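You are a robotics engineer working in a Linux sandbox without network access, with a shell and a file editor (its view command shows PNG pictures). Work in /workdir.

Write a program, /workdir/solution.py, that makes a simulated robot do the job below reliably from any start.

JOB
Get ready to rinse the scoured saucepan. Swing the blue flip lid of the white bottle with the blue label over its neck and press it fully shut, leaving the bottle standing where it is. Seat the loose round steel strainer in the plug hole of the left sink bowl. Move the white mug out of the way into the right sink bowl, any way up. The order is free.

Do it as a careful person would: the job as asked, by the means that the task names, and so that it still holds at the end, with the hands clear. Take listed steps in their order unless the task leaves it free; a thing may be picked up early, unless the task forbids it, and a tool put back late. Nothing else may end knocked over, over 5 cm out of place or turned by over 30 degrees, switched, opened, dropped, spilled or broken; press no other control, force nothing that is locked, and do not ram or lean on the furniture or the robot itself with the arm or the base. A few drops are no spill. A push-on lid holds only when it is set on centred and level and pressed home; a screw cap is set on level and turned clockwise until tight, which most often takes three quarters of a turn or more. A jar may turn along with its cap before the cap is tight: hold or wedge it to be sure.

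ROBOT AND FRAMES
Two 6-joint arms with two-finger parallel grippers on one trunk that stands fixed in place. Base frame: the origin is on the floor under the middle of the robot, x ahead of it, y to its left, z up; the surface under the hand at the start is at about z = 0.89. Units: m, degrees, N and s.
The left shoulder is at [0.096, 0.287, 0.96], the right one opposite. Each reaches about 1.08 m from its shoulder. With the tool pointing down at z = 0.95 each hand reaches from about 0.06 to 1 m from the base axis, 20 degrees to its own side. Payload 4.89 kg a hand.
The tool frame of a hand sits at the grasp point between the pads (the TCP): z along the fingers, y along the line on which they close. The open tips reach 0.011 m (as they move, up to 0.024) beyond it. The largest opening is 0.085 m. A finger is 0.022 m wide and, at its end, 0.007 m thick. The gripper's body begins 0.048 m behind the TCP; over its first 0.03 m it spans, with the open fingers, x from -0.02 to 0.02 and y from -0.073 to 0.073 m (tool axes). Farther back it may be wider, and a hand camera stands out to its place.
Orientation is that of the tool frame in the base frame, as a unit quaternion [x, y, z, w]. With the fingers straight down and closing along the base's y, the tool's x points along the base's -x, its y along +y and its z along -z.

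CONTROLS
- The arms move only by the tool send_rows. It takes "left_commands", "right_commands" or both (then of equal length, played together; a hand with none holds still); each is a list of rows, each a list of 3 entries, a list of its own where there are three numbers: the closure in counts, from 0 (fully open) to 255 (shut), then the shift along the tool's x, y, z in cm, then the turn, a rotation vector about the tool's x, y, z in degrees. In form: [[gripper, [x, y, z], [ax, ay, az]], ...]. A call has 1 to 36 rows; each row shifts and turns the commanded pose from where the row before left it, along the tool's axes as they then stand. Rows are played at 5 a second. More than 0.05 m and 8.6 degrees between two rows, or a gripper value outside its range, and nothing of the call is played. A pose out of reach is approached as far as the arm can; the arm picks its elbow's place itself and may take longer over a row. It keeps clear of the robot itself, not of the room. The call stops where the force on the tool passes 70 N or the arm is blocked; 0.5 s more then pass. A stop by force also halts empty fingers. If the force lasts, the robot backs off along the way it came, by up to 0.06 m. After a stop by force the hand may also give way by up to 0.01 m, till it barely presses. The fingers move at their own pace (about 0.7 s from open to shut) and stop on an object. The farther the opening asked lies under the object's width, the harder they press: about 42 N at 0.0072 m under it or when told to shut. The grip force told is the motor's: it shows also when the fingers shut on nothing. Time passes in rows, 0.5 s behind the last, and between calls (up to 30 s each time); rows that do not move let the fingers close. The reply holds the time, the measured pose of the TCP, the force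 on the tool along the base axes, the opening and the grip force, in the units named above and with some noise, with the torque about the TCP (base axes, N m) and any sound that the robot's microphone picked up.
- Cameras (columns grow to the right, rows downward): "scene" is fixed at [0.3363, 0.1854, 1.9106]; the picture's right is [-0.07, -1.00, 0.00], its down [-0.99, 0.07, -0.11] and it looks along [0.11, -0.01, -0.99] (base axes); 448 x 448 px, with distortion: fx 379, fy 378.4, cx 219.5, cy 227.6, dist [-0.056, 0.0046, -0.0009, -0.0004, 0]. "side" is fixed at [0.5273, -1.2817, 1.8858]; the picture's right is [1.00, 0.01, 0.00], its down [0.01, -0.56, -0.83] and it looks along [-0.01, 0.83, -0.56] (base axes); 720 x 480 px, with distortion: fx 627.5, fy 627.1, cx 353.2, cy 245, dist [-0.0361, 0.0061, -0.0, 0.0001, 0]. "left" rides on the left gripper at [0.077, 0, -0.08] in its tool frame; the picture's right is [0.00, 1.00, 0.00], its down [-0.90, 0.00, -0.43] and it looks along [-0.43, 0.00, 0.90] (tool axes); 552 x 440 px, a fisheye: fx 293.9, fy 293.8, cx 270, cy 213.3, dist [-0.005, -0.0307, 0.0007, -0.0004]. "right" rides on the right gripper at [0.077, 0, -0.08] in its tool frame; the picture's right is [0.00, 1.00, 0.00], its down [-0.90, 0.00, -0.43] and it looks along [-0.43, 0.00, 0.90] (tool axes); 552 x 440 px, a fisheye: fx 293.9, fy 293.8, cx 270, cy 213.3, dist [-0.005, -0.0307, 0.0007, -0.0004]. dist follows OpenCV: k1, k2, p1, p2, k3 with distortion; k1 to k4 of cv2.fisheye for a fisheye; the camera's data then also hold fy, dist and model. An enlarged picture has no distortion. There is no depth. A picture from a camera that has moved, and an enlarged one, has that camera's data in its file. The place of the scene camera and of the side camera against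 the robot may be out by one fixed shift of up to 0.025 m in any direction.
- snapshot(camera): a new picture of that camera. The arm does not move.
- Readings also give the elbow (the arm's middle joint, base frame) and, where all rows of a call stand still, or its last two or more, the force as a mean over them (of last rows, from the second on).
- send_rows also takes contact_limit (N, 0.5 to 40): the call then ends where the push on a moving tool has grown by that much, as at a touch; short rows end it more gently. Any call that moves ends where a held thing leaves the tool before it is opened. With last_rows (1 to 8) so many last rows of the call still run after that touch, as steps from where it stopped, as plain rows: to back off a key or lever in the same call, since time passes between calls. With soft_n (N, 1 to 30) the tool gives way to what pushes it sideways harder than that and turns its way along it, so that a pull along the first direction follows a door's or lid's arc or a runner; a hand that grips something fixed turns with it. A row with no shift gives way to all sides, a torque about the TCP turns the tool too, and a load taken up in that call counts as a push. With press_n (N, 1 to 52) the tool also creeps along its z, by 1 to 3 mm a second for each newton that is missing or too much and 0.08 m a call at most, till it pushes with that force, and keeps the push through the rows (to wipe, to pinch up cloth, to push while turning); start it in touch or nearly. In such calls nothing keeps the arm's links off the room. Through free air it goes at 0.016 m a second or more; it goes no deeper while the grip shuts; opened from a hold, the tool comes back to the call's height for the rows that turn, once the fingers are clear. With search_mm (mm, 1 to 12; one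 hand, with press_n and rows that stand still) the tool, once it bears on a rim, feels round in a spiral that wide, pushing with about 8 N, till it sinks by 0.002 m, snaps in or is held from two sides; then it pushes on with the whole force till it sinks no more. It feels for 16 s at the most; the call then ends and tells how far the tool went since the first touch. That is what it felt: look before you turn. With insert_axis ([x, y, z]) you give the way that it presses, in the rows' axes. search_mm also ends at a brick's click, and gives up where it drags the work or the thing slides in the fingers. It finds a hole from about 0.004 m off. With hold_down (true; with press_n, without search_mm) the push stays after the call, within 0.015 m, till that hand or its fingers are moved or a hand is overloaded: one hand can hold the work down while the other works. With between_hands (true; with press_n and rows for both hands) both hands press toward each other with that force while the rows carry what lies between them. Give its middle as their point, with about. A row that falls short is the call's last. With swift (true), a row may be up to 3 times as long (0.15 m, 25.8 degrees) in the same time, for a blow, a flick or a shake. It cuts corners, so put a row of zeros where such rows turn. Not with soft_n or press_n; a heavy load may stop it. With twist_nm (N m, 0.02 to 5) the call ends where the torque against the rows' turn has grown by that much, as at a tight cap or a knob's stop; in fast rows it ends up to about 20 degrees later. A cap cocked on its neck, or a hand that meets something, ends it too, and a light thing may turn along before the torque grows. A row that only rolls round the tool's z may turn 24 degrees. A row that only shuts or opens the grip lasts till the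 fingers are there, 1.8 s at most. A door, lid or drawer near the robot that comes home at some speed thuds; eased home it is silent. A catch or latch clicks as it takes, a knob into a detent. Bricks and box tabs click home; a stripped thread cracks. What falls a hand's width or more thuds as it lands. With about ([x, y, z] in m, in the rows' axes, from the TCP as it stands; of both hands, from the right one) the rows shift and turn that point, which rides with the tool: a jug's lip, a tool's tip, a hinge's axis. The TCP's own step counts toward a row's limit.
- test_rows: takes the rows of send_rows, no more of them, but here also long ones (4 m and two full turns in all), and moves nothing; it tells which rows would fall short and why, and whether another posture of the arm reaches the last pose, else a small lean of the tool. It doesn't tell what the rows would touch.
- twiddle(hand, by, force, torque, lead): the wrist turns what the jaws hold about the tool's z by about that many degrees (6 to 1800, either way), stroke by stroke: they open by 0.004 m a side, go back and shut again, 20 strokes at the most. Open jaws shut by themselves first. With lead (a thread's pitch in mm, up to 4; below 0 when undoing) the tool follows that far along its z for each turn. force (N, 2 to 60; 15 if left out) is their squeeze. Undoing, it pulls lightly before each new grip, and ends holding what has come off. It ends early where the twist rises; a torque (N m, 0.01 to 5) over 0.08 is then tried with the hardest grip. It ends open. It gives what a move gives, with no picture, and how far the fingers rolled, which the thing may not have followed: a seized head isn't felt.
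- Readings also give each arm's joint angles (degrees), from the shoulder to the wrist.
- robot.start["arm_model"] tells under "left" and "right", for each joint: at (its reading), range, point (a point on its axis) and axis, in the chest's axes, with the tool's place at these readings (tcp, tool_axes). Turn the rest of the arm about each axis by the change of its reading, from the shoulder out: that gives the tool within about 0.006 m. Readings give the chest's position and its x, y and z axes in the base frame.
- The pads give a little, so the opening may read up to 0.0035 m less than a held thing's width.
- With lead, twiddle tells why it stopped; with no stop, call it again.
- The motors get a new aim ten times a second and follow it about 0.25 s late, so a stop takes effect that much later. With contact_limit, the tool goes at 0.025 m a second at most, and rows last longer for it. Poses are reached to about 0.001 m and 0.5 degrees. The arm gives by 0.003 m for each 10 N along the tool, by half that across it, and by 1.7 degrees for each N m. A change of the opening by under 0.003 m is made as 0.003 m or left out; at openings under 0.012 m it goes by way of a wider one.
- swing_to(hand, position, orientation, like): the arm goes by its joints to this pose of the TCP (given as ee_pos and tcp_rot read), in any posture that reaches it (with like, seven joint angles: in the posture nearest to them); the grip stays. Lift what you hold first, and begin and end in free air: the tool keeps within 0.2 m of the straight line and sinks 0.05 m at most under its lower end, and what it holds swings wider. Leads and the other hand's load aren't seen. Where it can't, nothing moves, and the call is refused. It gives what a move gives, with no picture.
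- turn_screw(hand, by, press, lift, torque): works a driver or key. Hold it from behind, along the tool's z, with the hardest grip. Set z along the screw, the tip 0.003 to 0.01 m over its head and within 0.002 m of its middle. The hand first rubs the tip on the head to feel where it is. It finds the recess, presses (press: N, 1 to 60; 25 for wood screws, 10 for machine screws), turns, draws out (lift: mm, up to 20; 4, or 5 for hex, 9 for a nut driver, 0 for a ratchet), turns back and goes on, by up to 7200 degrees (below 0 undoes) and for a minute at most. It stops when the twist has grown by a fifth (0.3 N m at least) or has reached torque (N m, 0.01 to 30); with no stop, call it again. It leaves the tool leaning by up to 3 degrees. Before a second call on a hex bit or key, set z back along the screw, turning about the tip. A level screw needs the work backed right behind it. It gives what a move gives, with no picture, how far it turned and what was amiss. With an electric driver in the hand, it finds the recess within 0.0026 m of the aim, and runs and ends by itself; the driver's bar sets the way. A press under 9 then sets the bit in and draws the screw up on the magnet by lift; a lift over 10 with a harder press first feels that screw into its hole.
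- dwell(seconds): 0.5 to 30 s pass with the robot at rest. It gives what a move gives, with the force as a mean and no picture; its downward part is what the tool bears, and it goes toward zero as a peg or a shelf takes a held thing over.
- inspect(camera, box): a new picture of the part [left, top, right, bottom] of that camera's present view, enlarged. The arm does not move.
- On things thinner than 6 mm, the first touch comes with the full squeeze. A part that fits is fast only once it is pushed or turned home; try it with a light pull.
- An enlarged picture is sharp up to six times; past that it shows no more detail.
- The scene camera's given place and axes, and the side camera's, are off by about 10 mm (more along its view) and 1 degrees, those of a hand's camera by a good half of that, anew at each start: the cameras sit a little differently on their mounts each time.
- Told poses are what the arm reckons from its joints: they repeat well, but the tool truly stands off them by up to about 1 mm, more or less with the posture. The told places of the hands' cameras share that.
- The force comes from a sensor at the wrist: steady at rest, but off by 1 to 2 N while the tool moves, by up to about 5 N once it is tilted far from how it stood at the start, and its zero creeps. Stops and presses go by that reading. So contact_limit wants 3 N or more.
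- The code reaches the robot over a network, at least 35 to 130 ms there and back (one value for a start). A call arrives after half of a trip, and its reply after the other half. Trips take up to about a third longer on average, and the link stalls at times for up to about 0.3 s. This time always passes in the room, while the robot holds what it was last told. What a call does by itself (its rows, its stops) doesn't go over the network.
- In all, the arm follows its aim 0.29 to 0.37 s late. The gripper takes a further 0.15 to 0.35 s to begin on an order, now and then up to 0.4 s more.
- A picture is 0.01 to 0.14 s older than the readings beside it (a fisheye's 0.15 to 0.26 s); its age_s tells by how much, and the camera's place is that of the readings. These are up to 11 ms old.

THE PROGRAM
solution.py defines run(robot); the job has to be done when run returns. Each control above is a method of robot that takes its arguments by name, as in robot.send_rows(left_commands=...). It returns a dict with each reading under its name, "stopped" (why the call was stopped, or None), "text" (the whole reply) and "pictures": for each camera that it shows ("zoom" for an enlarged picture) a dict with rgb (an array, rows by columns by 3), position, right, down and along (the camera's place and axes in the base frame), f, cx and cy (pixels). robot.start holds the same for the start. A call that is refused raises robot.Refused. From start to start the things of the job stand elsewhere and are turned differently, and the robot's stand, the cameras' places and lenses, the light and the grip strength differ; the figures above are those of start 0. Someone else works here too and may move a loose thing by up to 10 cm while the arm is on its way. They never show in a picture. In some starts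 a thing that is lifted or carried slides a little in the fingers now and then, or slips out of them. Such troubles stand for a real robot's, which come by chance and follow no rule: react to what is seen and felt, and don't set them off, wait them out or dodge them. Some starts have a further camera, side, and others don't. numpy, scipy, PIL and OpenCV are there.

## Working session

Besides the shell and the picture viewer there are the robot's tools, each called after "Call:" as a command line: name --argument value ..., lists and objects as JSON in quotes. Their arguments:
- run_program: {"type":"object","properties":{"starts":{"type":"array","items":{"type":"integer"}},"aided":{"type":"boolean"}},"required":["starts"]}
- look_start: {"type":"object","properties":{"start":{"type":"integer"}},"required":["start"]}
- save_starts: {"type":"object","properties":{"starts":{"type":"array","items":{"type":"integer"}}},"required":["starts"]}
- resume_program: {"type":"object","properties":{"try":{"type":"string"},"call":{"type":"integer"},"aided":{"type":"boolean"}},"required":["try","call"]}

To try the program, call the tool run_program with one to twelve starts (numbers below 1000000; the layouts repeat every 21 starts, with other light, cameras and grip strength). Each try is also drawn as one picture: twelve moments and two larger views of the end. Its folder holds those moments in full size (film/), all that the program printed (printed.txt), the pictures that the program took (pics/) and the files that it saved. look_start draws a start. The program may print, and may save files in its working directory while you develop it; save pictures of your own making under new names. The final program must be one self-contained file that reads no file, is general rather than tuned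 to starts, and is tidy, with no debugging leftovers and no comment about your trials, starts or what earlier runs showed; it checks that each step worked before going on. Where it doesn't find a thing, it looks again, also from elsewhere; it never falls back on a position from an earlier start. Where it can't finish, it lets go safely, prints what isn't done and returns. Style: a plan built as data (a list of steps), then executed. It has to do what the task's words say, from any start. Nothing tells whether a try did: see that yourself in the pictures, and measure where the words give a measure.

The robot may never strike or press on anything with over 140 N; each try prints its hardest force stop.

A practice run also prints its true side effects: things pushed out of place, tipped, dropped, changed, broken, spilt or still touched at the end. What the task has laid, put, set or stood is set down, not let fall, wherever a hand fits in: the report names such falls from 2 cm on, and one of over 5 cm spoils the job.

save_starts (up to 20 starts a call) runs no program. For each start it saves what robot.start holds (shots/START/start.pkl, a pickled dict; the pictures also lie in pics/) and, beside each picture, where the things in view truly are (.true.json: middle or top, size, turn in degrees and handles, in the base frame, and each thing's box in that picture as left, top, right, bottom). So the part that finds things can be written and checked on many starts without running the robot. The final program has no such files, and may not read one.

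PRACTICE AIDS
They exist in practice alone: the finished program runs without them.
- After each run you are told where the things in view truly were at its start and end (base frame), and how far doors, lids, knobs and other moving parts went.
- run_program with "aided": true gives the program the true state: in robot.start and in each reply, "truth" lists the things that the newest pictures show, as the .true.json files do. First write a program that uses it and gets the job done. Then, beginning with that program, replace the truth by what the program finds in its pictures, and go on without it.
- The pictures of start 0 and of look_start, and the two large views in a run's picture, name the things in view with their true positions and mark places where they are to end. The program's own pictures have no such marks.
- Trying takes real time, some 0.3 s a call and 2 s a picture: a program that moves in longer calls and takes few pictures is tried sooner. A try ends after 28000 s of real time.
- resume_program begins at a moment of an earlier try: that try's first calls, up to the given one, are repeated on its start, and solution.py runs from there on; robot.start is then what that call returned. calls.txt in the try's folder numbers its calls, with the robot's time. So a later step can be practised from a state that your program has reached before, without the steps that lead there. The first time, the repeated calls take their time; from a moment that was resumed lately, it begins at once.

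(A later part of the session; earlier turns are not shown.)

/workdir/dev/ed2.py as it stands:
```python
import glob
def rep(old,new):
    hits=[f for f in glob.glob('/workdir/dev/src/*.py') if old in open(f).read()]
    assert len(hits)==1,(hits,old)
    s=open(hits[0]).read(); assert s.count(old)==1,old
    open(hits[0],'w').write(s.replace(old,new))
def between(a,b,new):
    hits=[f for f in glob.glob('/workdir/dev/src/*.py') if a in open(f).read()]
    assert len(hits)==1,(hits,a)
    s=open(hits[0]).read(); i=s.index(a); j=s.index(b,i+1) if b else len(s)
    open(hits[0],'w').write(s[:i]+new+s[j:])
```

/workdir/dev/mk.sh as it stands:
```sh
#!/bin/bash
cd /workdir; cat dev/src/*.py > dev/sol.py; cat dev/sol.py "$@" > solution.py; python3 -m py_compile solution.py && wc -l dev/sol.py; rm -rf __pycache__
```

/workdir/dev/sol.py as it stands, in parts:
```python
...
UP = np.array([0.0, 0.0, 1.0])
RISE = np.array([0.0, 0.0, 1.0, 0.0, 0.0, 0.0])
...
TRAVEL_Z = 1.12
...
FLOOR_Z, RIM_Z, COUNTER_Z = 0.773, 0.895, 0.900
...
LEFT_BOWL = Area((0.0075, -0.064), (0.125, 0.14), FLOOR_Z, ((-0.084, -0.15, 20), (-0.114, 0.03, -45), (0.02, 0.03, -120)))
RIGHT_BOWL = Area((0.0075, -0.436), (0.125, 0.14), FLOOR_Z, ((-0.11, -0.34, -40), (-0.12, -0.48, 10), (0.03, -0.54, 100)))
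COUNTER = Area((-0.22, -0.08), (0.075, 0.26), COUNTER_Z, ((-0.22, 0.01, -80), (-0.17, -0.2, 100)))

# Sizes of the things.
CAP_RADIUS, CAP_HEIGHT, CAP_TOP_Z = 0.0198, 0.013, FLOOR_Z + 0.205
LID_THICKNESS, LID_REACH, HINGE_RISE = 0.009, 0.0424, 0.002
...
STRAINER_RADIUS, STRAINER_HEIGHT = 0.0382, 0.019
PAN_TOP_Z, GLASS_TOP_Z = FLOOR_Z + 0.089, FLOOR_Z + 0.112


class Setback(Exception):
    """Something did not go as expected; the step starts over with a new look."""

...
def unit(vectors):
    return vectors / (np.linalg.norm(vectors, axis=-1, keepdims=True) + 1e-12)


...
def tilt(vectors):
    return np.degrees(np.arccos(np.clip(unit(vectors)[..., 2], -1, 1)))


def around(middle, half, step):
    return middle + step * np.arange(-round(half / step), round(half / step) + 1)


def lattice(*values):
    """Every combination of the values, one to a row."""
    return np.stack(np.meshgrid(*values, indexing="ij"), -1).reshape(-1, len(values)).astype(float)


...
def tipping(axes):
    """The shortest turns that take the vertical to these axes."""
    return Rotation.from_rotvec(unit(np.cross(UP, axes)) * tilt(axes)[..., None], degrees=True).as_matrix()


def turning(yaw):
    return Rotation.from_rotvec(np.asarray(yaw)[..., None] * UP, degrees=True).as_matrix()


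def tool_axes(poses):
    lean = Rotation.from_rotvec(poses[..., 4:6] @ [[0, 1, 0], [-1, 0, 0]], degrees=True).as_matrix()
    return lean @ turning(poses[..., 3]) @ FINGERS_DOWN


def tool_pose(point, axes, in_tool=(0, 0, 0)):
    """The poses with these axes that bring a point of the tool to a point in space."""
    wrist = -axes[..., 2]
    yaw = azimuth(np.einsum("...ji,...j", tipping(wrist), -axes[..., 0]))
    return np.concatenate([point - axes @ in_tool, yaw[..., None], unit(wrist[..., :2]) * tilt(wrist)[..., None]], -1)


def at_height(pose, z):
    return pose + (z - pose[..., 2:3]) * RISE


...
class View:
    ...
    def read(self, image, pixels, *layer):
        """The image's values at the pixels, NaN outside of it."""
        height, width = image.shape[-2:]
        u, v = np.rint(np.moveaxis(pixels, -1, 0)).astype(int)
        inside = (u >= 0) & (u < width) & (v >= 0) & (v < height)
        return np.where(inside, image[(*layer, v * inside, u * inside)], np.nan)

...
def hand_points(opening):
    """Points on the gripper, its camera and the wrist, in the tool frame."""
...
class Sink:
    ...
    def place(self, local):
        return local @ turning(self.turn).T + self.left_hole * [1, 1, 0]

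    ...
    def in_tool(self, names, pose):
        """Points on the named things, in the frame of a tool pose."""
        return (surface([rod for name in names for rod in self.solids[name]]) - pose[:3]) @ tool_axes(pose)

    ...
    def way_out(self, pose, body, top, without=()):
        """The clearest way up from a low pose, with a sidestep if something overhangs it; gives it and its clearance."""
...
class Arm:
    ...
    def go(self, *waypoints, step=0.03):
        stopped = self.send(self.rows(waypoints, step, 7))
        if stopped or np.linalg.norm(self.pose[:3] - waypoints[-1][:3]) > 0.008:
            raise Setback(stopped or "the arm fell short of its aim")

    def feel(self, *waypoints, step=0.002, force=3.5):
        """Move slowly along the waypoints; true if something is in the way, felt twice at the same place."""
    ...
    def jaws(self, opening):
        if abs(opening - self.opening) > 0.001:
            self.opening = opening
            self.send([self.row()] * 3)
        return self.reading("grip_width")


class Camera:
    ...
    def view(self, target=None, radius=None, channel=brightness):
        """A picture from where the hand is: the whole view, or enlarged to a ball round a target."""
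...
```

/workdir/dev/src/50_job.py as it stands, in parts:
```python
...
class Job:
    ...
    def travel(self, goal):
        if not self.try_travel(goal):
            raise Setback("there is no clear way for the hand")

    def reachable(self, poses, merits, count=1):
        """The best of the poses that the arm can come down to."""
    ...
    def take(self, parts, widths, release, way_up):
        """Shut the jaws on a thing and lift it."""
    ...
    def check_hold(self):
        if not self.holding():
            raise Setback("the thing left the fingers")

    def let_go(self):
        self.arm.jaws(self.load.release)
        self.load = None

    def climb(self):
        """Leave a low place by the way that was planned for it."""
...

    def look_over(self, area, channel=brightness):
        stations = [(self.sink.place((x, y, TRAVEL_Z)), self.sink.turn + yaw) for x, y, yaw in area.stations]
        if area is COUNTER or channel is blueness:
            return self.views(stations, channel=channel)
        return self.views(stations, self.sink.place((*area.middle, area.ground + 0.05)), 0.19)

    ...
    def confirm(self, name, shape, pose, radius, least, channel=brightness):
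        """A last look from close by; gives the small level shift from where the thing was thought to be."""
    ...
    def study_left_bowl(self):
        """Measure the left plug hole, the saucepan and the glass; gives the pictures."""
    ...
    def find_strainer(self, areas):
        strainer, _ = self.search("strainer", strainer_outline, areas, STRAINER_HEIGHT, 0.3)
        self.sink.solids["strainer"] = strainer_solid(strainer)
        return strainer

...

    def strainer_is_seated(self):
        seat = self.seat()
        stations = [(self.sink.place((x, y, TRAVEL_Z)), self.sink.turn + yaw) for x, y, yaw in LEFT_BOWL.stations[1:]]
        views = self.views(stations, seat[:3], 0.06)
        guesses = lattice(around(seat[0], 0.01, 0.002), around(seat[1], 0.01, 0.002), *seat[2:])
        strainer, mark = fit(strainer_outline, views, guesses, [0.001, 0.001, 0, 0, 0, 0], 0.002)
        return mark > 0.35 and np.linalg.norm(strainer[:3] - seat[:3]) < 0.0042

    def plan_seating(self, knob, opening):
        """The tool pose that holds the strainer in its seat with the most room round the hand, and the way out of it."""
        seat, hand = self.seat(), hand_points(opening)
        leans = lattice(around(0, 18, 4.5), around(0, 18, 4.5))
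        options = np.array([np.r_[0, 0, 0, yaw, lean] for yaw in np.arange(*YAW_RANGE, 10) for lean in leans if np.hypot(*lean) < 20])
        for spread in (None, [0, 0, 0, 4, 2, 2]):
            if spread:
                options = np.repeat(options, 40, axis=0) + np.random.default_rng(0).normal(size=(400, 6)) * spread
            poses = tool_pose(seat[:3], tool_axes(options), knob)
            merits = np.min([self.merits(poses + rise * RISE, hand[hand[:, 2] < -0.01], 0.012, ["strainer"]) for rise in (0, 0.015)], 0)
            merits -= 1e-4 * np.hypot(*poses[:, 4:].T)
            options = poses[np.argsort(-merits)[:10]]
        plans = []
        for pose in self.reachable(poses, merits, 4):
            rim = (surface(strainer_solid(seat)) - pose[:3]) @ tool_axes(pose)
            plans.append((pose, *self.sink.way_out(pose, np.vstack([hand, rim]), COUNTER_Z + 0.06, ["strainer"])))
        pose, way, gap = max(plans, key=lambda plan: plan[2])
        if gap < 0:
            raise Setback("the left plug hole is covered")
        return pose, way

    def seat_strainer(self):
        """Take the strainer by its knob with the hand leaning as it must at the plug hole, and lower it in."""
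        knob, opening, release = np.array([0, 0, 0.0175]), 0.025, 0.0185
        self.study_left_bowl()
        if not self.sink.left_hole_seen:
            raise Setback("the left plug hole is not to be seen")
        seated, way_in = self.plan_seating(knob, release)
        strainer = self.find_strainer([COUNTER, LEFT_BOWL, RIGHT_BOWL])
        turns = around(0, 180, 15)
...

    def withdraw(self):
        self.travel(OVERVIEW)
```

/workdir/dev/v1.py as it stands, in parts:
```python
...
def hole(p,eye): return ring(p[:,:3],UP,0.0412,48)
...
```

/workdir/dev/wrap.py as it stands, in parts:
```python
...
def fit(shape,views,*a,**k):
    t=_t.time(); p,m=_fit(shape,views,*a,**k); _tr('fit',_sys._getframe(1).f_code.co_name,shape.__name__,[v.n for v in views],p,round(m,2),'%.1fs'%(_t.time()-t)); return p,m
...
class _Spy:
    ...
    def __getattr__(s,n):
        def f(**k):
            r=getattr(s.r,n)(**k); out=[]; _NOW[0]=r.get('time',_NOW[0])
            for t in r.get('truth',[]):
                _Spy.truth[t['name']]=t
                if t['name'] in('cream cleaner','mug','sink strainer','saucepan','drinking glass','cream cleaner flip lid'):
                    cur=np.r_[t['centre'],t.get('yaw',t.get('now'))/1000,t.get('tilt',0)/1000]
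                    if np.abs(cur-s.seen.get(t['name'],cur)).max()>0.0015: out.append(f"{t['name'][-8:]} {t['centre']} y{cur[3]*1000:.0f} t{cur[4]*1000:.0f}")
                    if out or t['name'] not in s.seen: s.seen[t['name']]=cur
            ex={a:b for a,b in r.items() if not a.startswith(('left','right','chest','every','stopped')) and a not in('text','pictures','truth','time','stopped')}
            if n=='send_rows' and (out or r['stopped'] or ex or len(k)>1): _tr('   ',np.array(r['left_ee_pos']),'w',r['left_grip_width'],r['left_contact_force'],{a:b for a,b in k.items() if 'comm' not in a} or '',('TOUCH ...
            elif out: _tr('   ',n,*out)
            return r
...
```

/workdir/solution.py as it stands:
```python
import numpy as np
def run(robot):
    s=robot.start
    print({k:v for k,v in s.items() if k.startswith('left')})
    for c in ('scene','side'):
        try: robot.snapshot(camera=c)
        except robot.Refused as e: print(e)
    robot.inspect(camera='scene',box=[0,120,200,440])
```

View /workdir/dev/a.png

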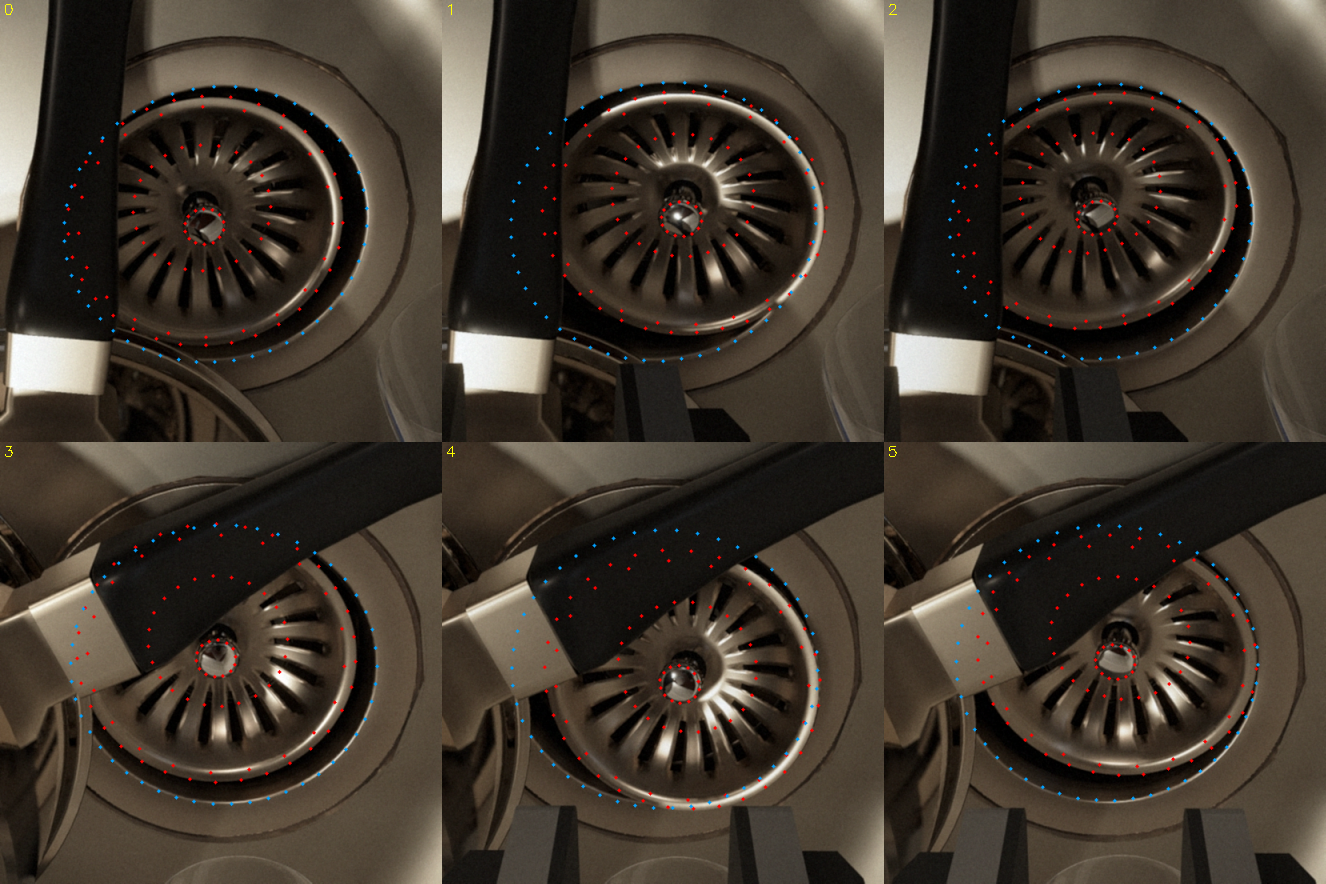

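```bash
cd /workdir/dev && python3 - <<'E'
from ed2 import *
between('    def strainer_is_seated','    def plan_seating','''    def strainer_at_hole(self):
        """The strainer's pose if it lies in the left plug hole or on its edge."""
        seat = self.seat()
        views = self.views(self.stations(SEAT_STATIONS), seat[:3], 0.06)
        guesses = lattice(*(around(v, 0.009, 0.003) for v in seat[:2]), around(seat[2] + 0.003, 0.003, 0.003),
                          around(0, 0.2, 0.2), around(0, 0.2, 0.2), 1)
        strainer, mark = fit(strainer_outline, views, guesses, [0.001, 0.001, 0.002, 0.06, 0.06, 0], 0.0025, 0.0006)
        return strainer if mark > 0.28 else None

    def strainer_is_seated(self):
        strainer = self.strainer_at_hole()
        return strainer is not None and tilt(strainer[3:6]) < 5.5 and np.linalg.norm((strainer - self.seat())[:3]) < 0.007

''')
rep('''    def look_over(self, area, channel=brightness):
        stations = [(self.sink.place((x, y, TRAVEL_Z)), self.sink.turn + yaw) for x, y, yaw in area.stations]
''','''    def stations(self, local):
        return [(self.sink.place(place), self.sink.turn + yaw) for *place, yaw in local]

    def look_over(self, area, channel=brightness):
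        stations = self.stations((x, y, TRAVEL_Z, yaw) for x, y, yaw in area.stations)
''')
rep('''
# Sizes of the things.''','''SEAT_STATIONS = ((-0.11, -0.04, 0.94, 20), (-0.11, 0.05, 0.94, -40), (0.02, 0.03, TRAVEL_Z, -120))

# Sizes of the things.''')
between('    def seat_strainer','    def withdraw','''    def strainer_grasp(self, strainer, seated):
        """The clearest grasp on the knob that has the strainer about level when the hand is at the plug hole."""
        axes = tool_axes(lattice(0, 0, 0, around(seated[3], 180, 20), around(0, 36, 9), around(0, 36, 9)))
        axes = np.concatenate([axes, tipping(strainer[3:6]) @ turning(around(0, 180, 15)) @ tool_axes(seated)])
        held = unit(strainer[3:6]) @ axes
        askew = tilt(held @ tool_axes(seated).T)
        usable = (tilt(-held) < 22) & (askew < 20)
        grasps = tool_pose(strainer[:3], axes[usable], KNOB_IN_TOOL)
        merits = np.min([self.merits(grasps + rise * RISE, hand_points(KNOB_OPENING), 0.006, ["strainer"]) for rise in (0, 0.03)], 0)
        return self.reachable(grasps, merits - 2e-4 * askew[usable] - 1e-5 * np.abs(grasps[:, 3] - seated[3]))[0]

    def strainer_in_hand(self):
        """How the strainer sits in the fingers now."""
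        pose = self.arm.pose
        knob = pose[:3] + tool_axes(pose) @ KNOB_IN_TOOL
        guesses = lattice(*(around(v, 0.005, 0.0025) for v in knob), around(0, 0.3, 0.15), around(0, 0.3, 0.15), 1)
        strainer, mark = fit(strainer_outline, [self.camera.view(knob, 0.055)], guesses, [0.001, 0.001, 0.001, 0.05, 0.05, 0], 0.002, 0.0006)
        self.check_hold()
        return strainer if mark > 0.25 else np.r_[knob, UP]

    def seat_strainer(self):
        """Take the strainer by its knob with the hand leaning as it must at the plug hole, and lower it in."""
        self.study_left_bowl()
        if not self.sink.left_hole_seen:
            raise Setback("the left plug hole is not to be seen")
        seated, way_in = self.plan_seating()
        strainer = self.find_strainer([COUNTER, LEFT_BOWL, RIGHT_BOWL])
        grasp = self.strainer_grasp(strainer, seated)
        body = np.vstack([hand_points(KNOB_OPENING), self.sink.in_tool(["strainer"], grasp)])
        way, _ = self.sink.way_out(grasp, body, way_in[-1][2], ["strainer"])

        self.arm.jaws(KNOB_OPENING)
        self.travel(way[-1])
        self.way_up = way
        self.arm.go(way[-2], step=0.02)
        shift = np.r_[self.confirm("strainer", strainer_outline, strainer, 0.055, 0.25), 0, 0, 0]
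        touched = self.arm.feel(*(pose + shift for pose in [*way[-3::-1], grasp - 0.009 * RISE]), force=3)
        if not touched or self.arm.pose[2] > grasp[2] + 0.005:
            raise Setback("the fingers did not get down beside the strainer's knob")
        self.take(["strainer"], (0.009, 0.016), KNOB_RELEASE, [pose + shift for pose in way])

        self.travel(way_in[-1])
        self.way_up = way_in
        blocked = self.arm.feel(way_in[-2], step=0.005)
        held = self.strainer_in_hand()
        middle = (held[:3] - 0.006 * unit(held[3:6]) - self.arm.pose[:3]) @ tool_axes(self.arm.pose)
        shift = at_height(tool_pose(self.seat()[:3], tool_axes(seated), middle) - seated, 0)
        if not blocked:
            self.arm.feel(*(pose + shift for pose in [*way_in[-3::-1], seated - 0.008 * RISE]))
        if np.linalg.norm((self.arm.pose - seated - shift)[:2]) > 0.003:
            raise Setback("something is in the way of the plug hole")
        self.let_go()
        self.climb()

''')
rep("def plan_seating(self, knob, opening):","def plan_seating(self):")
rep("self.seat(), hand_points(opening)","self.seat(), hand_points(KNOB_RELEASE)")
rep("tool_axes(options), knob)","tool_axes(options), KNOB_IN_TOOL)")
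rep("PAN_TOP_Z, GLASS_TOP_Z = FLOOR_Z + 0.089, FLOOR_Z + 0.112\n","""PAN_TOP_Z, GLASS_TOP_Z = FLOOR_Z + 0.089, FLOOR_Z + 0.112

# How they are held.
KNOB_IN_TOOL, KNOB_OPENING, KNOB_RELEASE = np.array([0.0, 0.0, 0.0155]), 0.021, 0.0185
""")
E
cd .. && python3 - <<'E'
s=open('dev/wrap.py').read()
s=s.replace("'chest','every'","'chest','hardest','every'")
open('dev/wrap.py','w').write(s)
E
dev/mk.sh dev/wrap.py
```

```text
1113 dev/sol.py
```

Call:
run_program --starts '[0,13,14,16,18,19,20,23]' --aided true

```text
start 0: the program ran to its end; ended at 359 s after 227 calls; force stops 0; side effects: none; picture: runs/017_start0/film.png
truly, at the start (base frame, m): cream cleaner flip lid middle [0.673, 0.02, 0.995], turned to 120.0 degrees (shut 0.0, open 150.0); sink strainer middle [0.329, 0.373, 0.91], turned -173.0 degrees; left plug hole top [0.584, 0.385, 0.749], turned -90.0 degrees; mug middle [0.51, 0.258, 0.813], turned 102.0 degrees; right sink bowl top [0.594, -0.051, 0.773], turned -90.0 degrees; cream cleaner middle [0.64, 0.02, 0.876], turned -90.0 degrees; tap spout middle [0.691, 0.194, 0.954], turned to 0.0 degrees (shut 0.0, open 113.0); tap lever middle [0.721, 0.12, 0.988], turned to -0.0 degrees (shut 0.0, open 24.0); sponge middle [0.5, -0.345, 0.916]; drinking glass middle [0.665, 0.419, 0.829], turned -90.0 degrees; tap heat control middle [0.733, 0.131, 0.963], turned to 45.0 degrees (shut 45.0, open -45.0); saucepan middle [0.588, 0.322, 0.818], turned 134.0 degrees; soap pump middle [0.801, -0.175, 0.976], slid to -0.0 (shut 0.0, open 0.013); steel scourer middle [0.613, -0.344, 0.915]; washing-up liquid middle [0.715, -0.345, 1.012], turned -15.0 degrees
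truly, at the end (base frame, m): cream cleaner flip lid middle [0.64, 0.02, 0.983], turned to -0.0 degrees (shut 0.0, open 150.0); sink strainer middle [0.584, 0.384, 0.759], turned -177.0 degrees; left plug hole top [0.584, 0.385, 0.749], turned -90.0 degrees; mug middle [0.531, 0.026, 0.814], turned 99.0 degrees; right sink bowl top [0.594, -0.051, 0.773], turned -90.0 degrees; tap spout middle [0.691, 0.194, 0.954], turned to 0.0 degrees (shut 0.0, open 113.0); tap lever middle [0.721, 0.12, 0.988], turned to -0.0 degrees (shut 0.0, open 24.0); sponge middle [0.5, -0.345, 0.916]; tap heat control middle [0.733, 0.131, 0.963], turned to 45.0 degrees (shut 45.0, open -45.0); cream cleaner middle [0.64, 0.02, 0.876], turned -90.0 degrees; saucepan middle [0.588, 0.322, 0.818], turned 134.0 degrees; dishwasher program dial middle [0.305, -0.61, 0.777], turned to 0.0 degrees (shut 0.0, open 240.0); steel scourer middle [0.613, -0.344, 0.915]; washing-up liquid middle [0.715, -0.345, 1.012], turned -15.0 degrees
truly, parts that move: cream cleaner flip lid turns from 0 (shut) to 150 (open) degrees: 120 at the start, -0 to 120 on the way, -0 at the end; tap spout turns from 0 (shut) to 113 (open) degrees: 0 at the start, 0 to 0 on the way, 0 at the end; tap lever turns from 0 (shut) to 24 (open) degrees: -0 at the start, -0 to -0 on the way, -0 at the end; tap heat control turns from 45 (shut) to -45 (open) degrees: 45 at the start, 45 to 45 on the way, 45 at the end; soap pump slides from 0 (shut) to 13 (open) mm: -0 at the start, -0 to -0 on the way, -0 at the end; dishwasher program dial turns from 0 (shut) to 240 (open) degrees: 0 at the start, 0 to 0 on the way, 0 at the end
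seat the strainer in the left plug hole: the left plug hole is covered
seat the strainer in the left plug hole: the left plug hole is covered
All done.

start 13: the program ran to its end; ended at 598 s after 376 calls; force stops 0; side effects: none; picture: runs/017_start13/film.png
truly, at the start (base frame, m): cream cleaner flip lid middle [0.673, 0.02, 0.995], turned to 120.0 degrees (shut 0.0, open 150.0); sink strainer middle [0.325, 0.318, 0.91], turned -90.0 degrees; mug middle [0.51, 0.258, 0.813], turned 102.0 degrees; right sink bowl top [0.594, -0.051, 0.773], turned -90.0 degrees; sponge middle [0.5, -0.345, 0.916]; steel scourer middle [0.613, -0.344, 0.915]; dish rack middle [0.728, -0.64, 0.966], turned -90.0 degrees; washing-up liquid middle [0.715, -0.345, 1.012], turned -15.0 degrees; drip tray middle [0.728, -0.64, 0.906], turned -90.0 degrees; tap spout middle [0.691, 0.194, 0.954], turned to 0.0 degrees (shut 0.0, open 113.0); tap lever middle [0.721, 0.12, 0.988], turned to -0.0 degrees (shut 0.0, open 24.0); tap heat control middle [0.733, 0.131, 0.963], turned to 45.0 degrees (shut 45.0, open -45.0)
truly, at the end (base frame, m): 
truly, parts that move: cream cleaner flip lid turns from 0 (shut) to 150 (open) degrees: 120 at the start, -0 to 120 on the way, -0 at the end; tap spout turns from 0 (shut) to 113 (open) degrees: 0 at the start, 0 to 0 on the way, 0 at the end; tap lever turns from 0 (shut) to 24 (open) degrees: -0 at the start, -0 to -0 on the way, -0 at the end; tap heat control turns from 45 (shut) to -45 (open) degrees: 45 at the start, 45 to 45 on the way, 45 at the end; soap pump slides from 0 (shut) to 13 (open) mm: -0 at the start, -0 to -0 on the way, -0 at the end
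seat the strainer in the left plug hole: its check does not hold
seat the strainer in the left plug hole: the strainer is not where it was
seat the strainer in the left plug hole: the strainer is not where it was
seat the strainer in the left plug hole: the strainer is not where it was
seat the strainer in the left plug hole: the strainer is not where it was
Not done: seat the strainer in the left plug hole

start 14: the program ran to its end; ended at 327 s after 197 calls; force stops 0; side effects: none; picture: runs/017_start14/film.png
truly, at the start (base frame, m): cream cleaner flip lid middle [0.623, 0.07, 0.995], turned to 120.0 degrees (shut 0.0, open 150.0); sink strainer middle [0.275, 0.368, 0.91], turned -90.0 degrees; mug middle [0.46, 0.308, 0.813], turned 102.0 degrees; right sink bowl top [0.544, -0.001, 0.773], turned -90.0 degrees; sponge middle [0.45, -0.295, 0.916]; tap spout middle [0.641, 0.244, 0.954], turned to 0.0 degrees (shut 0.0, open 113.0); cream cleaner middle [0.59, 0.07, 0.876], turned -90.0 degrees; tap lever middle [0.671, 0.17, 0.988], turned to -0.0 degrees (shut 0.0, open 24.0); steel scourer middle [0.563, -0.294, 0.915]; washing-up liquid middle [0.665, -0.295, 1.012], turned -15.0 degrees; tap heat control middle [0.683, 0.181, 0.963], turned to 45.0 degrees (shut 45.0, open -45.0); soap pump middle [0.751, -0.125, 0.976], slid to -0.0 (shut 0.0, open 0.013)
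truly, at the end (base frame, m): 
truly, parts that move: cream cleaner flip lid turns from 0 (shut) to 150 (open) degrees: 120 at the start, -0 to 120 on the way, -0 at the end; tap spout turns from 0 (shut) to 113 (open) degrees: 0 at the start, 0 to 0 on the way, 0 at the end; tap lever turns from 0 (shut) to 24 (open) degrees: -0 at the start, -0 to -0 on the way, -0 at the end; tap heat control turns from 45 (shut) to -45 (open) degrees: 45 at the start, 45 to 45 on the way, 45 at the end; soap pump slides from 0 (shut) to 13 (open) mm: -0 at the start, -0 to -0 on the way, -0 at the end
All done.

start 16: the program ran to its end; ended at 323 s after 191 calls; force stops 0; side effects: none; picture: runs/017_start16/film.png
truly, at the start (base frame, m): cream cleaner flip lid middle [0.673, 0.02, 0.995], turned to 120.0 degrees (shut 0.0, open 150.0); sink strainer middle [0.325, 0.318, 0.91], turned -90.0 degrees; left plug hole top [0.584, 0.385, 0.749], turned -90.0 degrees; mug middle [0.51, 0.258, 0.813], turned 102.0 degrees; right sink bowl top [0.594, -0.051, 0.773], turned -90.0 degrees; tap spout middle [0.691, 0.194, 0.954], turned to 0.0 degrees (shut 0.0, open 113.0); saucepan middle [0.588, 0.322, 0.818], turned 134.0 degrees; tap lever middle [0.721, 0.12, 0.988], turned to -0.0 degrees (shut 0.0, open 24.0); tap heat control middle [0.733, 0.131, 0.963], turned to 45.0 degrees (shut 45.0, open -45.0); drinking glass middle [0.665, 0.419, 0.829], turned -90.0 degrees; sponge middle [0.5, -0.345, 0.916]
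truly, at the end (base frame, m): cream cleaner flip lid middle [0.64, 0.02, 0.983], turned to 0.0 degrees (shut 0.0, open 150.0); sink strainer middle [0.584, 0.384, 0.759], turned -94.0 degrees; left plug hole top [0.584, 0.385, 0.749], turned -90.0 degrees; mug middle [0.528, 0.024, 0.814], turned 102.0 degrees; right sink bowl top [0.594, -0.051, 0.773], turned -90.0 degrees; tap spout middle [0.691, 0.194, 0.954], turned to 0.0 degrees (shut 0.0, open 113.0); tap lever middle [0.721, 0.12, 0.988], turned to -0.0 degrees (shut 0.0, open 24.0); sponge middle [0.5, -0.345, 0.916]; tap heat control middle [0.733, 0.131, 0.963], turned to 45.0 degrees (shut 45.0, open -45.0); cream cleaner middle [0.64, 0.02, 0.876], turned -90.0 degrees; saucepan middle [0.588, 0.322, 0.818], turned 134.0 degrees; dishwasher program dial middle [0.305, -0.61, 0.777], turned to 0.0 degrees (shut 0.0, open 240.0); steel scourer middle [0.613, -0.344, 0.915]; washing-up liquid middle [0.715, -0.345, 1.012], turned -15.0 degrees
truly, parts that move: cream cleaner flip lid turns from 0 (shut) to 150 (open) degrees: 120 at the start, 0 to 120 on the way, 0 at the end; tap spout turns from 0 (shut) to 113 (open) degrees: 0 at the start, 0 to 0 on the way, 0 at the end; tap lever turns from 0 (shut) to 24 (open) degrees: -0 at the start, -0 to -0 on the way, -0 at the end; tap heat control turns from 45 (shut) to -45 (open) degrees: 45 at the start, 45 to 45 on the way, 45 at the end; soap pump slides from 0 (shut) to 13 (open) mm: -0 at the start, -0 to -0 on the way, -0 at the end; lamp switch turns from -8 (shut) to 8 (open) degrees: 8 at the start, 8 to 8 on the way, 8 at the end; left sink cupboard door turns from 0 (shut) to 80 (open) degrees: 0 at the start, 0 to 0 on the way, 0 at the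 end; dishwasher program dial turns from 0 (shut) to 240 (open) degrees: 0 at the start, 0 to 0 on the way, 0 at the end
All done.

start 18: the program ran to its end; ended at 312 s after 197 calls; force stops 0; side effects: none; picture: runs/017_start18/film.png
truly, at the start (base frame, m): cream cleaner flip lid middle [0.623, 0.07, 0.995], turned to 120.0 degrees (shut 0.0, open 150.0); sink strainer middle [0.275, 0.368, 0.91], turned -90.0 degrees; left plug hole top [0.534, 0.435, 0.749], turned -90.0 degrees; mug middle [0.46, 0.308, 0.813], turned 102.0 degrees; right sink bowl top [0.544, -0.001, 0.773], turned -90.0 degrees; tap spout middle [0.641, 0.244, 0.954], turned to 0.0 degrees (shut 0.0, open 113.0); sponge middle [0.45, -0.295, 0.916]; tap lever middle [0.671, 0.17, 0.988], turned to -0.0 degrees (shut 0.0, open 24.0); cream cleaner middle [0.59, 0.07, 0.876], turned -90.0 degrees; saucepan middle [0.538, 0.372, 0.818], turned 134.0 degrees; tap heat control middle [0.683, 0.181, 0.963], turned to 45.0 degrees (shut 45.0, open -45.0); steel scourer middle [0.563, -0.294, 0.915]; washing-up liquid middle [0.665, -0.295, 1.012], turned -15.0 degrees; soap pump middle [0.751, -0.125, 0.976], slid to -0.0 (shut 0.0, open 0.013); drinking glass middle [0.615, 0.469, 0.829], turned -90.0 degrees
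truly, at the end (base frame, m): cream cleaner flip lid middle [0.59, 0.07, 0.983], turned to -0.0 degrees (shut 0.0, open 150.0); sink strainer middle [0.533, 0.433, 0.759], turned -45.0 degrees; left plug hole top [0.534, 0.435, 0.749], turned -90.0 degrees; mug middle [0.461, 0.072, 0.814], turned 107.0 degrees; right sink bowl top [0.544, -0.001, 0.773], turned -90.0 degrees; tap lever middle [0.671, 0.17, 0.988], turned to -0.0 degrees (shut 0.0, open 24.0); tap spout middle [0.641, 0.244, 0.954], turned to 0.0 degrees (shut 0.0, open 113.0); tap heat control middle [0.683, 0.181, 0.963], turned to 45.0 degrees (shut 45.0, open -45.0); cream cleaner middle [0.59, 0.07, 0.876], turned -90.0 degrees; sponge middle [0.45, -0.295, 0.916]; steel scourer middle [0.563, -0.294, 0.915]; saucepan middle [0.538, 0.372, 0.818], turned 134.0 degrees; dish rack middle [0.678, -0.59, 0.966], turned -90.0 degrees; washing-up liquid middle [0.665, -0.295, 1.012], turned -15.0 degrees; drip tray middle [0.678, -0.59, 0.906], turned -90.0 degrees; soap pump middle [0.751, -0.125, 0.976], slid to -0.0 (shut 0.0, open 0.013)
truly, parts that move: cream cleaner flip lid turns from 0 (shut) to 150 (open) degrees: 120 at the start, -0 to 120 on the way, -0 at the end; tap spout turns from 0 (shut) to 113 (open) degrees: 0 at the start, 0 to 0 on the way, 0 at the end; tap lever turns from 0 (shut) to 24 (open) degrees: -0 at the start, -0 to -0 on the way, -0 at the end; tap heat control turns from 45 (shut) to -45 (open) degrees: 45 at the start, 45 to 45 on the way, 45 at the end; soap pump slides from 0 (shut) to 13 (open) mm: -0 at the start, -0 to -0 on the way, -0 at the end; left sink cupboard door turns from 0 (shut) to 80 (open) degrees: 0 at the start, 0 to 0 on the way, 0 at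 the end
All done.

start 19: the program ran to its end; ended at 470 s after 306 calls; force stops 0; side effects: none; picture: runs/017_start19/film.png
truly, at the start (base frame, m): cream cleaner flip lid middle [0.673, 0.02, 0.995], turned to 120.0 degrees (shut 0.0, open 150.0); sink strainer middle [0.325, 0.318, 0.91], turned -90.0 degrees; left plug hole top [0.584, 0.385, 0.749], turned -90.0 degrees; mug middle [0.51, 0.258, 0.813], turned 102.0 degrees; right sink bowl top [0.594, -0.051, 0.773], turned -90.0 degrees; tap spout middle [0.691, 0.194, 0.954], turned to 0.0 degrees (shut 0.0, open 113.0); sponge middle [0.5, -0.345, 0.916]; tap lever middle [0.721, 0.12, 0.988], turned to -0.0 degrees (shut 0.0, open 24.0); cream cleaner middle [0.64, 0.02, 0.876], turned -90.0 degrees
truly, at the end (base frame, m): cream cleaner flip lid middle [0.64, 0.02, 0.983], turned to 0.0 degrees (shut 0.0, open 150.0); sink strainer middle [0.582, 0.384, 0.759], turned -90.0 degrees; left plug hole top [0.584, 0.385, 0.749], turned -90.0 degrees; mug middle [0.546, 0.217, 0.821], turned 44.0 degrees; right sink bowl top [0.594, -0.051, 0.773], turned -90.0 degrees; tap spout middle [0.691, 0.194, 0.954], turned to 0.0 degrees (shut 0.0, open 113.0); tap lever middle [0.721, 0.12, 0.988], turned to -0.0 degrees (shut 0.0, open 24.0); sponge middle [0.5, -0.345, 0.916]; tap heat control middle [0.733, 0.131, 0.963], turned to 45.0 degrees (shut 45.0, open -45.0); cream cleaner middle [0.64, 0.02, 0.876], turned -90.0 degrees; saucepan middle [0.589, 0.323, 0.818], turned 134.0 degrees; dishwasher program dial middle [0.305, -0.61, 0.777], turned to 0.0 degrees (shut 0.0, open 240.0); steel scourer middle [0.613, -0.344, 0.915]; washing-up liquid middle [0.715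, -0.345, 1.012], turned -15.0 degrees
truly, parts that move: cream cleaner flip lid turns from 0 (shut) to 150 (open) degrees: 120 at the start, 0 to 120 on the way, 0 at the end; tap spout turns from 0 (shut) to 113 (open) degrees: 0 at the start, 0 to 0 on the way, 0 at the end; tap lever turns from 0 (shut) to 24 (open) degrees: -0 at the start, -0 to -0 on the way, -0 at the end; tap heat control turns from 45 (shut) to -45 (open) degrees: 45 at the start, 45 to 45 on the way, 45 at the end; soap pump slides from 0 (shut) to 13 (open) mm: -0 at the start, -0 to -0 on the way, -0 at the end; left sink cupboard door turns from 0 (shut) to 80 (open) degrees: 0 at the start, 0 to 0 on the way, 0 at the end; lamp switch turns from -8 (shut) to 8 (open) degrees: 8 at the start, 8 to 8 on the way, 8 at the end; dishwasher program dial turns from 0 (shut) to 240 (open) degrees: 0 at the start, 0 to 0 on the way, 0 at the end
move the mug into the right bowl: stopped in row 13 (left hand): the held thing left the tool; the commanded pose is now the measured one
move the mug into the right bowl: the mug is not to be seen
move the mug into the right bowl: the mug is not to be seen
move the mug into the right bowl: the mug is not to be seen
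move the mug into the right bowl: the mug is not to be seen
Not done: move the mug into the right bowl

start 20: the program ran to its end; ended at 321 s after 193 calls; force stops 0; side effects: none; picture: runs/017_start20/film.png
truly, at the start (base frame, m): cream cleaner flip lid middle [0.673, 0.02, 0.995], turned to 120.0 degrees (shut 0.0, open 150.0); sink strainer middle [0.325, 0.318, 0.91], turned -90.0 degrees; left plug hole top [0.584, 0.385, 0.749], turned -90.0 degrees; mug middle [0.51, 0.258, 0.813], turned 102.0 degrees; right sink bowl top [0.594, -0.051, 0.773], turned -90.0 degrees; cream cleaner middle [0.64, 0.02, 0.876], turned -90.0 degrees; tap lever middle [0.721, 0.12, 0.988], turned to -0.0 degrees (shut 0.0, open 24.0); sponge middle [0.5, -0.345, 0.916]; tap heat control middle [0.733, 0.131, 0.963], turned to 45.0 degrees (shut 45.0, open -45.0); soap pump middle [0.801, -0.175, 0.976], slid to -0.0 (shut 0.0, open 0.013); steel scourer middle [0.613, -0.344, 0.915]; tap spout middle [0.691, 0.194, 0.954], turned to 0.0 degrees (shut 0.0, open 113.0); washing-up liquid middle [0.715, -0.345, 1.012], turned -15.0 degrees; drinking glass middle [0.665, 0.419, 0.829], turned -90.0 degrees; saucepan middle [0.588, 0.322, 0.818], turned 134.0 degrees
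truly, at the end (base frame, m): cream cleaner flip lid middle [0.64, 0.02, 0.983], turned to -0.0 degrees (shut 0.0, open 150.0); sink strainer middle [0.581, 0.384, 0.759], turned -89.0 degrees; left plug hole top [0.584, 0.385, 0.749], turned -90.0 degrees; mug middle [0.512, 0.024, 0.814], turned 103.0 degrees; right sink bowl top [0.594, -0.051, 0.773], turned -90.0 degrees; tap spout middle [0.691, 0.194, 0.954], turned to 0.0 degrees (shut 0.0, open 113.0); tap lever middle [0.721, 0.12, 0.988], turned to -0.0 degrees (shut 0.0, open 24.0); sponge middle [0.5, -0.345, 0.916]; tap heat control middle [0.733, 0.131, 0.963], turned to 45.0 degrees (shut 45.0, open -45.0); cream cleaner middle [0.64, 0.02, 0.876], turned -90.0 degrees; saucepan middle [0.588, 0.322, 0.818], turned 134.0 degrees; dishwasher program dial middle [0.305, -0.61, 0.777], turned to 0.0 degrees (shut 0.0, open 240.0); steel scourer middle [0.613, -0.344, 0.915]; washing-up liquid middle [0.715, -0.345, 1.012], turned -15.0 degrees
truly, parts that move: cream cleaner flip lid turns from 0 (shut) to 150 (open) degrees: 120 at the start, -0 to 120 on the way, -0 at the end; tap lever turns from 0 (shut) to 24 (open) degrees: -0 at the start, -0 to -0 on the way, -0 at the end; tap heat control turns from 45 (shut) to -45 (open) degrees: 45 at the start, 45 to 45 on the way, 45 at the end; soap pump slides from 0 (shut) to 13 (open) mm: -0 at the start, -0 to -0 on the way, -0 at the end; tap spout turns from 0 (shut) to 113 (open) degrees: 0 at the start, 0 to 0 on the way, 0 at the end; left sink cupboard door turns from 0 (shut) to 80 (open) degrees: 0 at the start, 0 to 0 on the way, 0 at the end; right sink cupboard door turns from 0 (shut) to 108 (open) degrees: 0 at the start, 0 to 0 on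 the way, 0 at the end; lamp switch turns from -8 (shut) to 8 (open) degrees: 8 at the start, 8 to 8 on the way, 8 at the end
All done.

start 23: the program ran to its end; ended at 336 s after 221 calls; force stops 0; side effects: none; picture: runs/017_start23/film.png
truly, at the start (base frame, m): cream cleaner flip lid middle [0.623, 0.02, 0.995], turned to 120.0 degrees (shut 0.0, open 150.0); sink strainer middle [0.275, 0.318, 0.91], turned -90.0 degrees; left plug hole top [0.534, 0.385, 0.749], turned -90.0 degrees; mug middle [0.46, 0.258, 0.813], turned 102.0 degrees; right sink bowl top [0.544, -0.051, 0.773], turned -90.0 degrees; sponge middle [0.45, -0.345, 0.916]; soap pump middle [0.751, -0.175, 0.976], slid to -0.0 (shut 0.0, open 0.013); tap spout middle [0.641, 0.194, 0.954], turned to 0.0 degrees (shut 0.0, open 113.0); washing-up liquid middle [0.665, -0.345, 1.012], turned -15.0 degrees; tap lever middle [0.671, 0.12, 0.988], turned to -0.0 degrees (shut 0.0, open 24.0); steel scourer middle [0.563, -0.344, 0.915]; cream cleaner middle [0.59, 0.02, 0.876], turned -90.0 degrees; tap heat control middle [0.683, 0.131, 0.963], turned to 45.0 degrees (shut 45.0, open -45.0); saucepan middle [0.538, 0.322, 0.818], turned 134.0 degrees; drinking glass middle [0.615, 0.419, 0.829], turned -90.0 degrees
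truly, at the end (base frame, m): 
truly, parts that move: cream cleaner flip lid turns from 0 (shut) to 150 (open) degrees: 120 at the start, -0 to 120 on the way, -0 at the end; soap pump slides from 0 (shut) to 13 (open) mm: -0 at the start, -0 to -0 on the way, -0 at the end; tap spout turns from 0 (shut) to 113 (open) degrees: 0 at the start, 0 to 0 on the way, 0 at the end; tap lever turns from 0 (shut) to 24 (open) degrees: -0 at the start, -0 to -0 on the way, -0 at the end; tap heat control turns from 45 (shut) to -45 (open) degrees: 45 at the start, 45 to 45 on the way, 45 at the end; left sink cupboard door turns from 0 (shut) to 80 (open) degrees: 0 at the start, 0 to 0 on the way, 0 at the end; right sink cupboard door turns from 0 (shut) to 108 (open) degrees: 0 at the start, 0 to 0 on the way, 0 at the end
move the mug into the right bowl: the mug is not where it was
All done.
```

```bash
cd /workdir; for s in 0 13 14 16 18 19 20 23; do echo "== $s"; grep -E 'in_hand|at_hole|leant' runs/017_start$s/trace.txt | cut -c1-150;  grep -E ' strainer \[' runs/017_start$s/trace.txt | tail -3 | sed 's/ w / /; s/\] \[[^]]*\]//; s/{.*}//' | cut -c1-150; done; echo; grep -E 'pan_|glass|way_out|hole_out|PRINT' runs/017_start0/trace.txt | awk '$1>200 && $1<260' | cut -c1-170; echo; grep -E 'mug' runs/017_start23/trace.txt | head -5| cut -c1-170; echo;  grep -E 'mug' runs/017_start19/trace.txt | head -9| cut -c1-220
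```

```text
== 0
322.1 fit strainer_in_hand strainer_outline [39] [ 0.5901  0.4035  0.7982 -0.1416 -0.0103  1.    ] 0.44 0.3s
352.9 fit strainer_at_hole strainer_outline [40, 41, 42] [ 0.5836  0.3842  0.7691  0.0132 -0.0171  1.    ] 0.48 0.6s
321.0     [0.589  0.4052 0.8119] 0.0125 [-1.0, 0.0, -0.1]    strainer [0.592, 0.403, 0.788] y-176 t8
327.4     [0.5816 0.3886 0.7839] 0.0125 [-0.1, 0.6, 1.4]  TOUCH  strainer [0.584, 0.384, 0.761] y-177 t7
330.3     [0.5815 0.3886 0.7839] 0.0184 [-0.6, 0.9, 0.8]    strainer [0.584, 0.384, 0.759] y-177 t0
== 13
278.9 fit strainer_in_hand strainer_outline [33] [ 0.5886  0.4032  0.8006 -0.2246  0.1406  1.    ] 0.45 0.2s
311.8 fit strainer_at_hole strainer_outline [34, 35, 36] [ 0.5827  0.3833  0.77    0.0667 -0.0709  1.    ] 0.47 0.6s
== 14
287.7 fit strainer_in_hand strainer_outline [33] [ 0.5409  0.4502  0.7977 -0.0659 -0.067   1.    ] 0.41 0.2s
320.7 fit strainer_at_hole strainer_outline [34, 35, 36] [ 0.533   0.4332  0.7698 -0.0095 -0.0324  1.    ] 0.48 0.6s
== 16
284.0 fit strainer_in_hand strainer_outline [33] [ 0.5828  0.4057  0.7978 -0.1027  0.036   1.    ] 0.46 0.2s
317.1 fit strainer_at_hole strainer_outline [34, 35, 36] [ 0.5842  0.3837  0.7695  0.0067 -0.0531  1.    ] 0.49 0.6s
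282.9     [0.5818 0.4074 0.812 ] 0.0112 [-0.9, -0.7, -0.4]    strainer [0.583, 0.405, 0.788] y-96 t5
289.4     [0.5827 0.3894 0.7851] 0.0112 [-1.1, -0.3, 1.0]  TOUCH  strainer [0.584, 0.384, 0.761] y-95 t8
292.3     [0.5827 0.3894 0.785 ] 0.0183 [-0.7, -0.4, 0.6]    strainer [0.584, 0.384, 0.759] y-94 t0
== 18
274.4 fit strainer_in_hand strainer_outline [33] [ 0.5404  0.4511  0.7966 -0.077   0.0614  1.    ] 0.43 0.2s
306.2 fit strainer_at_hole strainer_outline [34, 35, 36] [ 0.5342  0.4316  0.768  -0.0179 -0.0657  1.    ] 0.48 0.6s
273.4     [0.5371 0.4545 0.8111] 0.0132 [0.1, 0.8, 0.0]    strainer [0.541, 0.452, 0.787] y-44 t5
279.4     [0.5301 0.4383 0.7854] 0.0124 [-0.3, 0.7, 0.9]  TOUCH  strainer [0.534, 0.433, 0.763] y-44 t15
282.4     [0.53   0.4383 0.7854] 0.0184 [-0.5, 0.7, 0.6]    strainer [0.533, 0.433, 0.759] y-45 t0
== 19
435.3 fit strainer_in_hand strainer_outline [62] [ 0.5902  0.4016  0.7956 -0.0687 -0.0636  1.    ] 0.38 0.3s
464.5 fit strainer_at_hole strainer_outline [63, 64, 65] [ 0.5823  0.3819  0.7688 -0.0133 -0.0638  1.    ] 0.41 0.6s
427.5     [0.5872 0.4044 0.9606] 0.0137 [-0.7, -0.6, 0.1]    strainer [0.591, 0.403, 0.937] y-89 t5
434.3     [0.586  0.4044 0.8099] 0.0137 [-0.3, -0.7, 0.9]    strainer [0.59, 0.402, 0.787] y-89 t5
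440.8     [0.5795 0.3871 0.782 ] 0.0137 [-0.2, -0.4, 0.9]  TOUCH  strainer [0.582, 0.383, 0.759] y-90 t0
== 20
281.9 fit strainer_in_hand strainer_outline [33] [ 0.5911  0.4009  0.7989 -0.0328 -0.0136  1.    ] 0.4 0.2s
314.9 fit strainer_at_hole strainer_outline [34, 35, 36] [ 0.5804  0.3821  0.7691 -0.0093 -0.0381  1.    ] 0.43 0.6s
274.1     [0.5858 0.4037 0.9595] 0.0136 [0.6, -0.4, 0.6]    strainer [0.59, 0.402, 0.937] y-89 t4
280.8     [0.5861 0.4035 0.8127] 0.0136 [-0.1, 0.1, 0.3]    strainer [0.591, 0.402, 0.79] y-89 t4
287.8     [0.5778 0.3875 0.782 ] 0.0136 [0.6, -0.1, 0.5]  TOUCH  strainer [0.582, 0.384, 0.759] y-89 t0
== 23
302.1 fit strainer_in_hand strainer_outline [37] [ 0.54    0.4     0.7989 -0.0329 -0.0137  1.    ] 0.41 0.2s
330.5 fit strainer_at_hole strainer_outline [38, 39, 40] [ 0.5331  0.3838  0.7698 -0.0003 -0.0475  1.    ] 0.44 0.8s

231.2 fit study_left_bowl hole_outline [27, 28, 29] [0.5832 0.3847 0.773 ] 0.58 0.4s
231.2 fit study_left_bowl pan_outline [27, 28, 29] [0.6374 0.2715 0.773 ] 0.88 0.5s
231.2 fit study_left_bowl pan_handle_outline [27, 28, 29] [  0.6374   0.2715 134.259 ] 0.62 0.2s
231.2 fit study_left_bowl glass_outline [27, 28, 29] [0.6658 0.4193 0.773 ] 0.47 0.5s
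231.2 way_out (array([ 0.584 ,  0.3876,  0.7982, 64.7183,  3.1769, 10.8701]), array([ 0.0064,  0.0064,  0.1618,  0.    , -1.6864, -1.6864]), -0.0006) 0.8s
231.2 way_out (array([ 0.5841,  0.3872,  0.7983, 66.3131,  3.5845,  9.4404]), array([ 0.0064,  0.0064,  0.1617,  0.    , -1.6864, -1.6864]), -0.0006) 0.9s
231.2 way_out (array([ 0.5838,  0.3873,  0.7983, 65.8808,  2.414 ,  9.5368]), array([ 0.0064,  0.0064,  0.1617,  0.    , -1.6864, -1.6864]), -0.0006) 0.6s
231.2 way_out (array([ 0.584 ,  0.3875,  0.7982, 64.8784,  3.0739, 10.242 ]), array([ 0.0064,  0.0064,  0.1618,  0.    , -1.6864, -1.6864]), -0.0006) 0.5s
231.2 PRINT seat the strainer in the left plug hole: the left plug hole is covered
252.9 fit study_left_bowl hole_outline [30, 31, 32] [0.5835 0.3849 0.773 ] 0.61 0.7s
252.9 fit study_left_bowl pan_outline [30, 31, 32] [0.6377 0.2715 0.773 ] 0.87 0.3s
252.9 fit study_left_bowl pan_handle_outline [30, 31, 32] [  0.6377   0.2715 134.2194] 0.6 0.1s
252.9 fit study_left_bowl glass_outline [30, 31, 32] [0.6666 0.4196 0.773 ] 0.51 0.4s
252.9 way_out (array([ 0.5843,  0.3878,  0.7982, 64.7183,  3.1769, 10.8701]), array([ 0.0064,  0.0064,  0.1618,  0.    , -1.6864, -1.6864]), -0.0005) 0.5s
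252.9 way_out (array([ 0.5844,  0.3874,  0.7983, 66.3131,  3.5845,  9.4404]), array([ 0.0064,  0.0064,  0.1617,  0.    , -1.6864, -1.6864]), -0.0005) 0.5s
252.9 way_out (array([ 0.5843,  0.3876,  0.7982, 64.8784,  3.0739, 10.242 ]), array([ 0.0064,  0.0064,  0.1618,  0.    , -1.6864, -1.6864]), -0.0005) 0.5s
252.9 way_out (array([ 0.5841,  0.3875,  0.7983, 65.8808,  2.414 ,  9.5368]), array([ 0.0064,  0.0064,  0.1617,  0.    , -1.6864, -1.6864]), -0.0005) 0.5s
252.9 PRINT seat the strainer in the left plug hole: the left plug hole is covered

149.2 fit search mug_outline [20, 21, 22] [0.464  0.2409 0.8135 0.     0.     1.    ] 0.71 0.6s
161.7     [0.4645 0.2409 0.9018] w 0.0792 [0.3, -0.4, 0.3]    mug [0.441, 0.285, 0.814] y102 t179
162.8     dwell mug [0.439, 0.288, 0.814] y102 t179
162.8 fit confirm mug_outline [23] [0.4771 0.2463 0.8135 0.     0.     1.    ] 0.16 0.4s
162.8 PRINT move the mug into the right bowl: the mug is not where it was

152.5 fit search mug_outline [20, 21, 22] [0.5138 0.2413 0.8135 0.     0.     1.    ] 0.72 0.7s
168.1 fit confirm mug_outline [23] [0.5135 0.2413 0.8135 0.     0.     1.    ] 0.77 0.2s
178.5     [0.5136 0.2408 0.935 ] w 0.0032 [-1.5, 0.4, 0.8]  stopped in row 13 (left hand): the held thing left the tool; the comma  mug [0.547, 0.216, 0.822] y44 t89
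178.5 PRINT move the mug into the right bowl: stopped in row 13 (left hand): the held thing left the tool; the commanded pose is now the measured one
197.2 fit search mug_outline [24, 25, 26] [0.6652 0.4222 0.8135 0.     0.     1.    ] 0.27 0.4s
212.6 fit search mug_outline [27, 28, 29] [ 0.5866 -0.1173  0.8135  0.      0.      1.    ] 0.31 0.7s
228.6 fit search mug_outline [30, 31] [0.3419 0.2984 0.9405 0.     0.     1.    ] 0.22 1.2s
228.6 PRINT move the mug into the right bowl: the mug is not to be seen
244.6 fit search mug_outline [32, 33, 34] [0.664  0.4225 0.8135 0.     0.     1.    ] 0.26 0.5s
```

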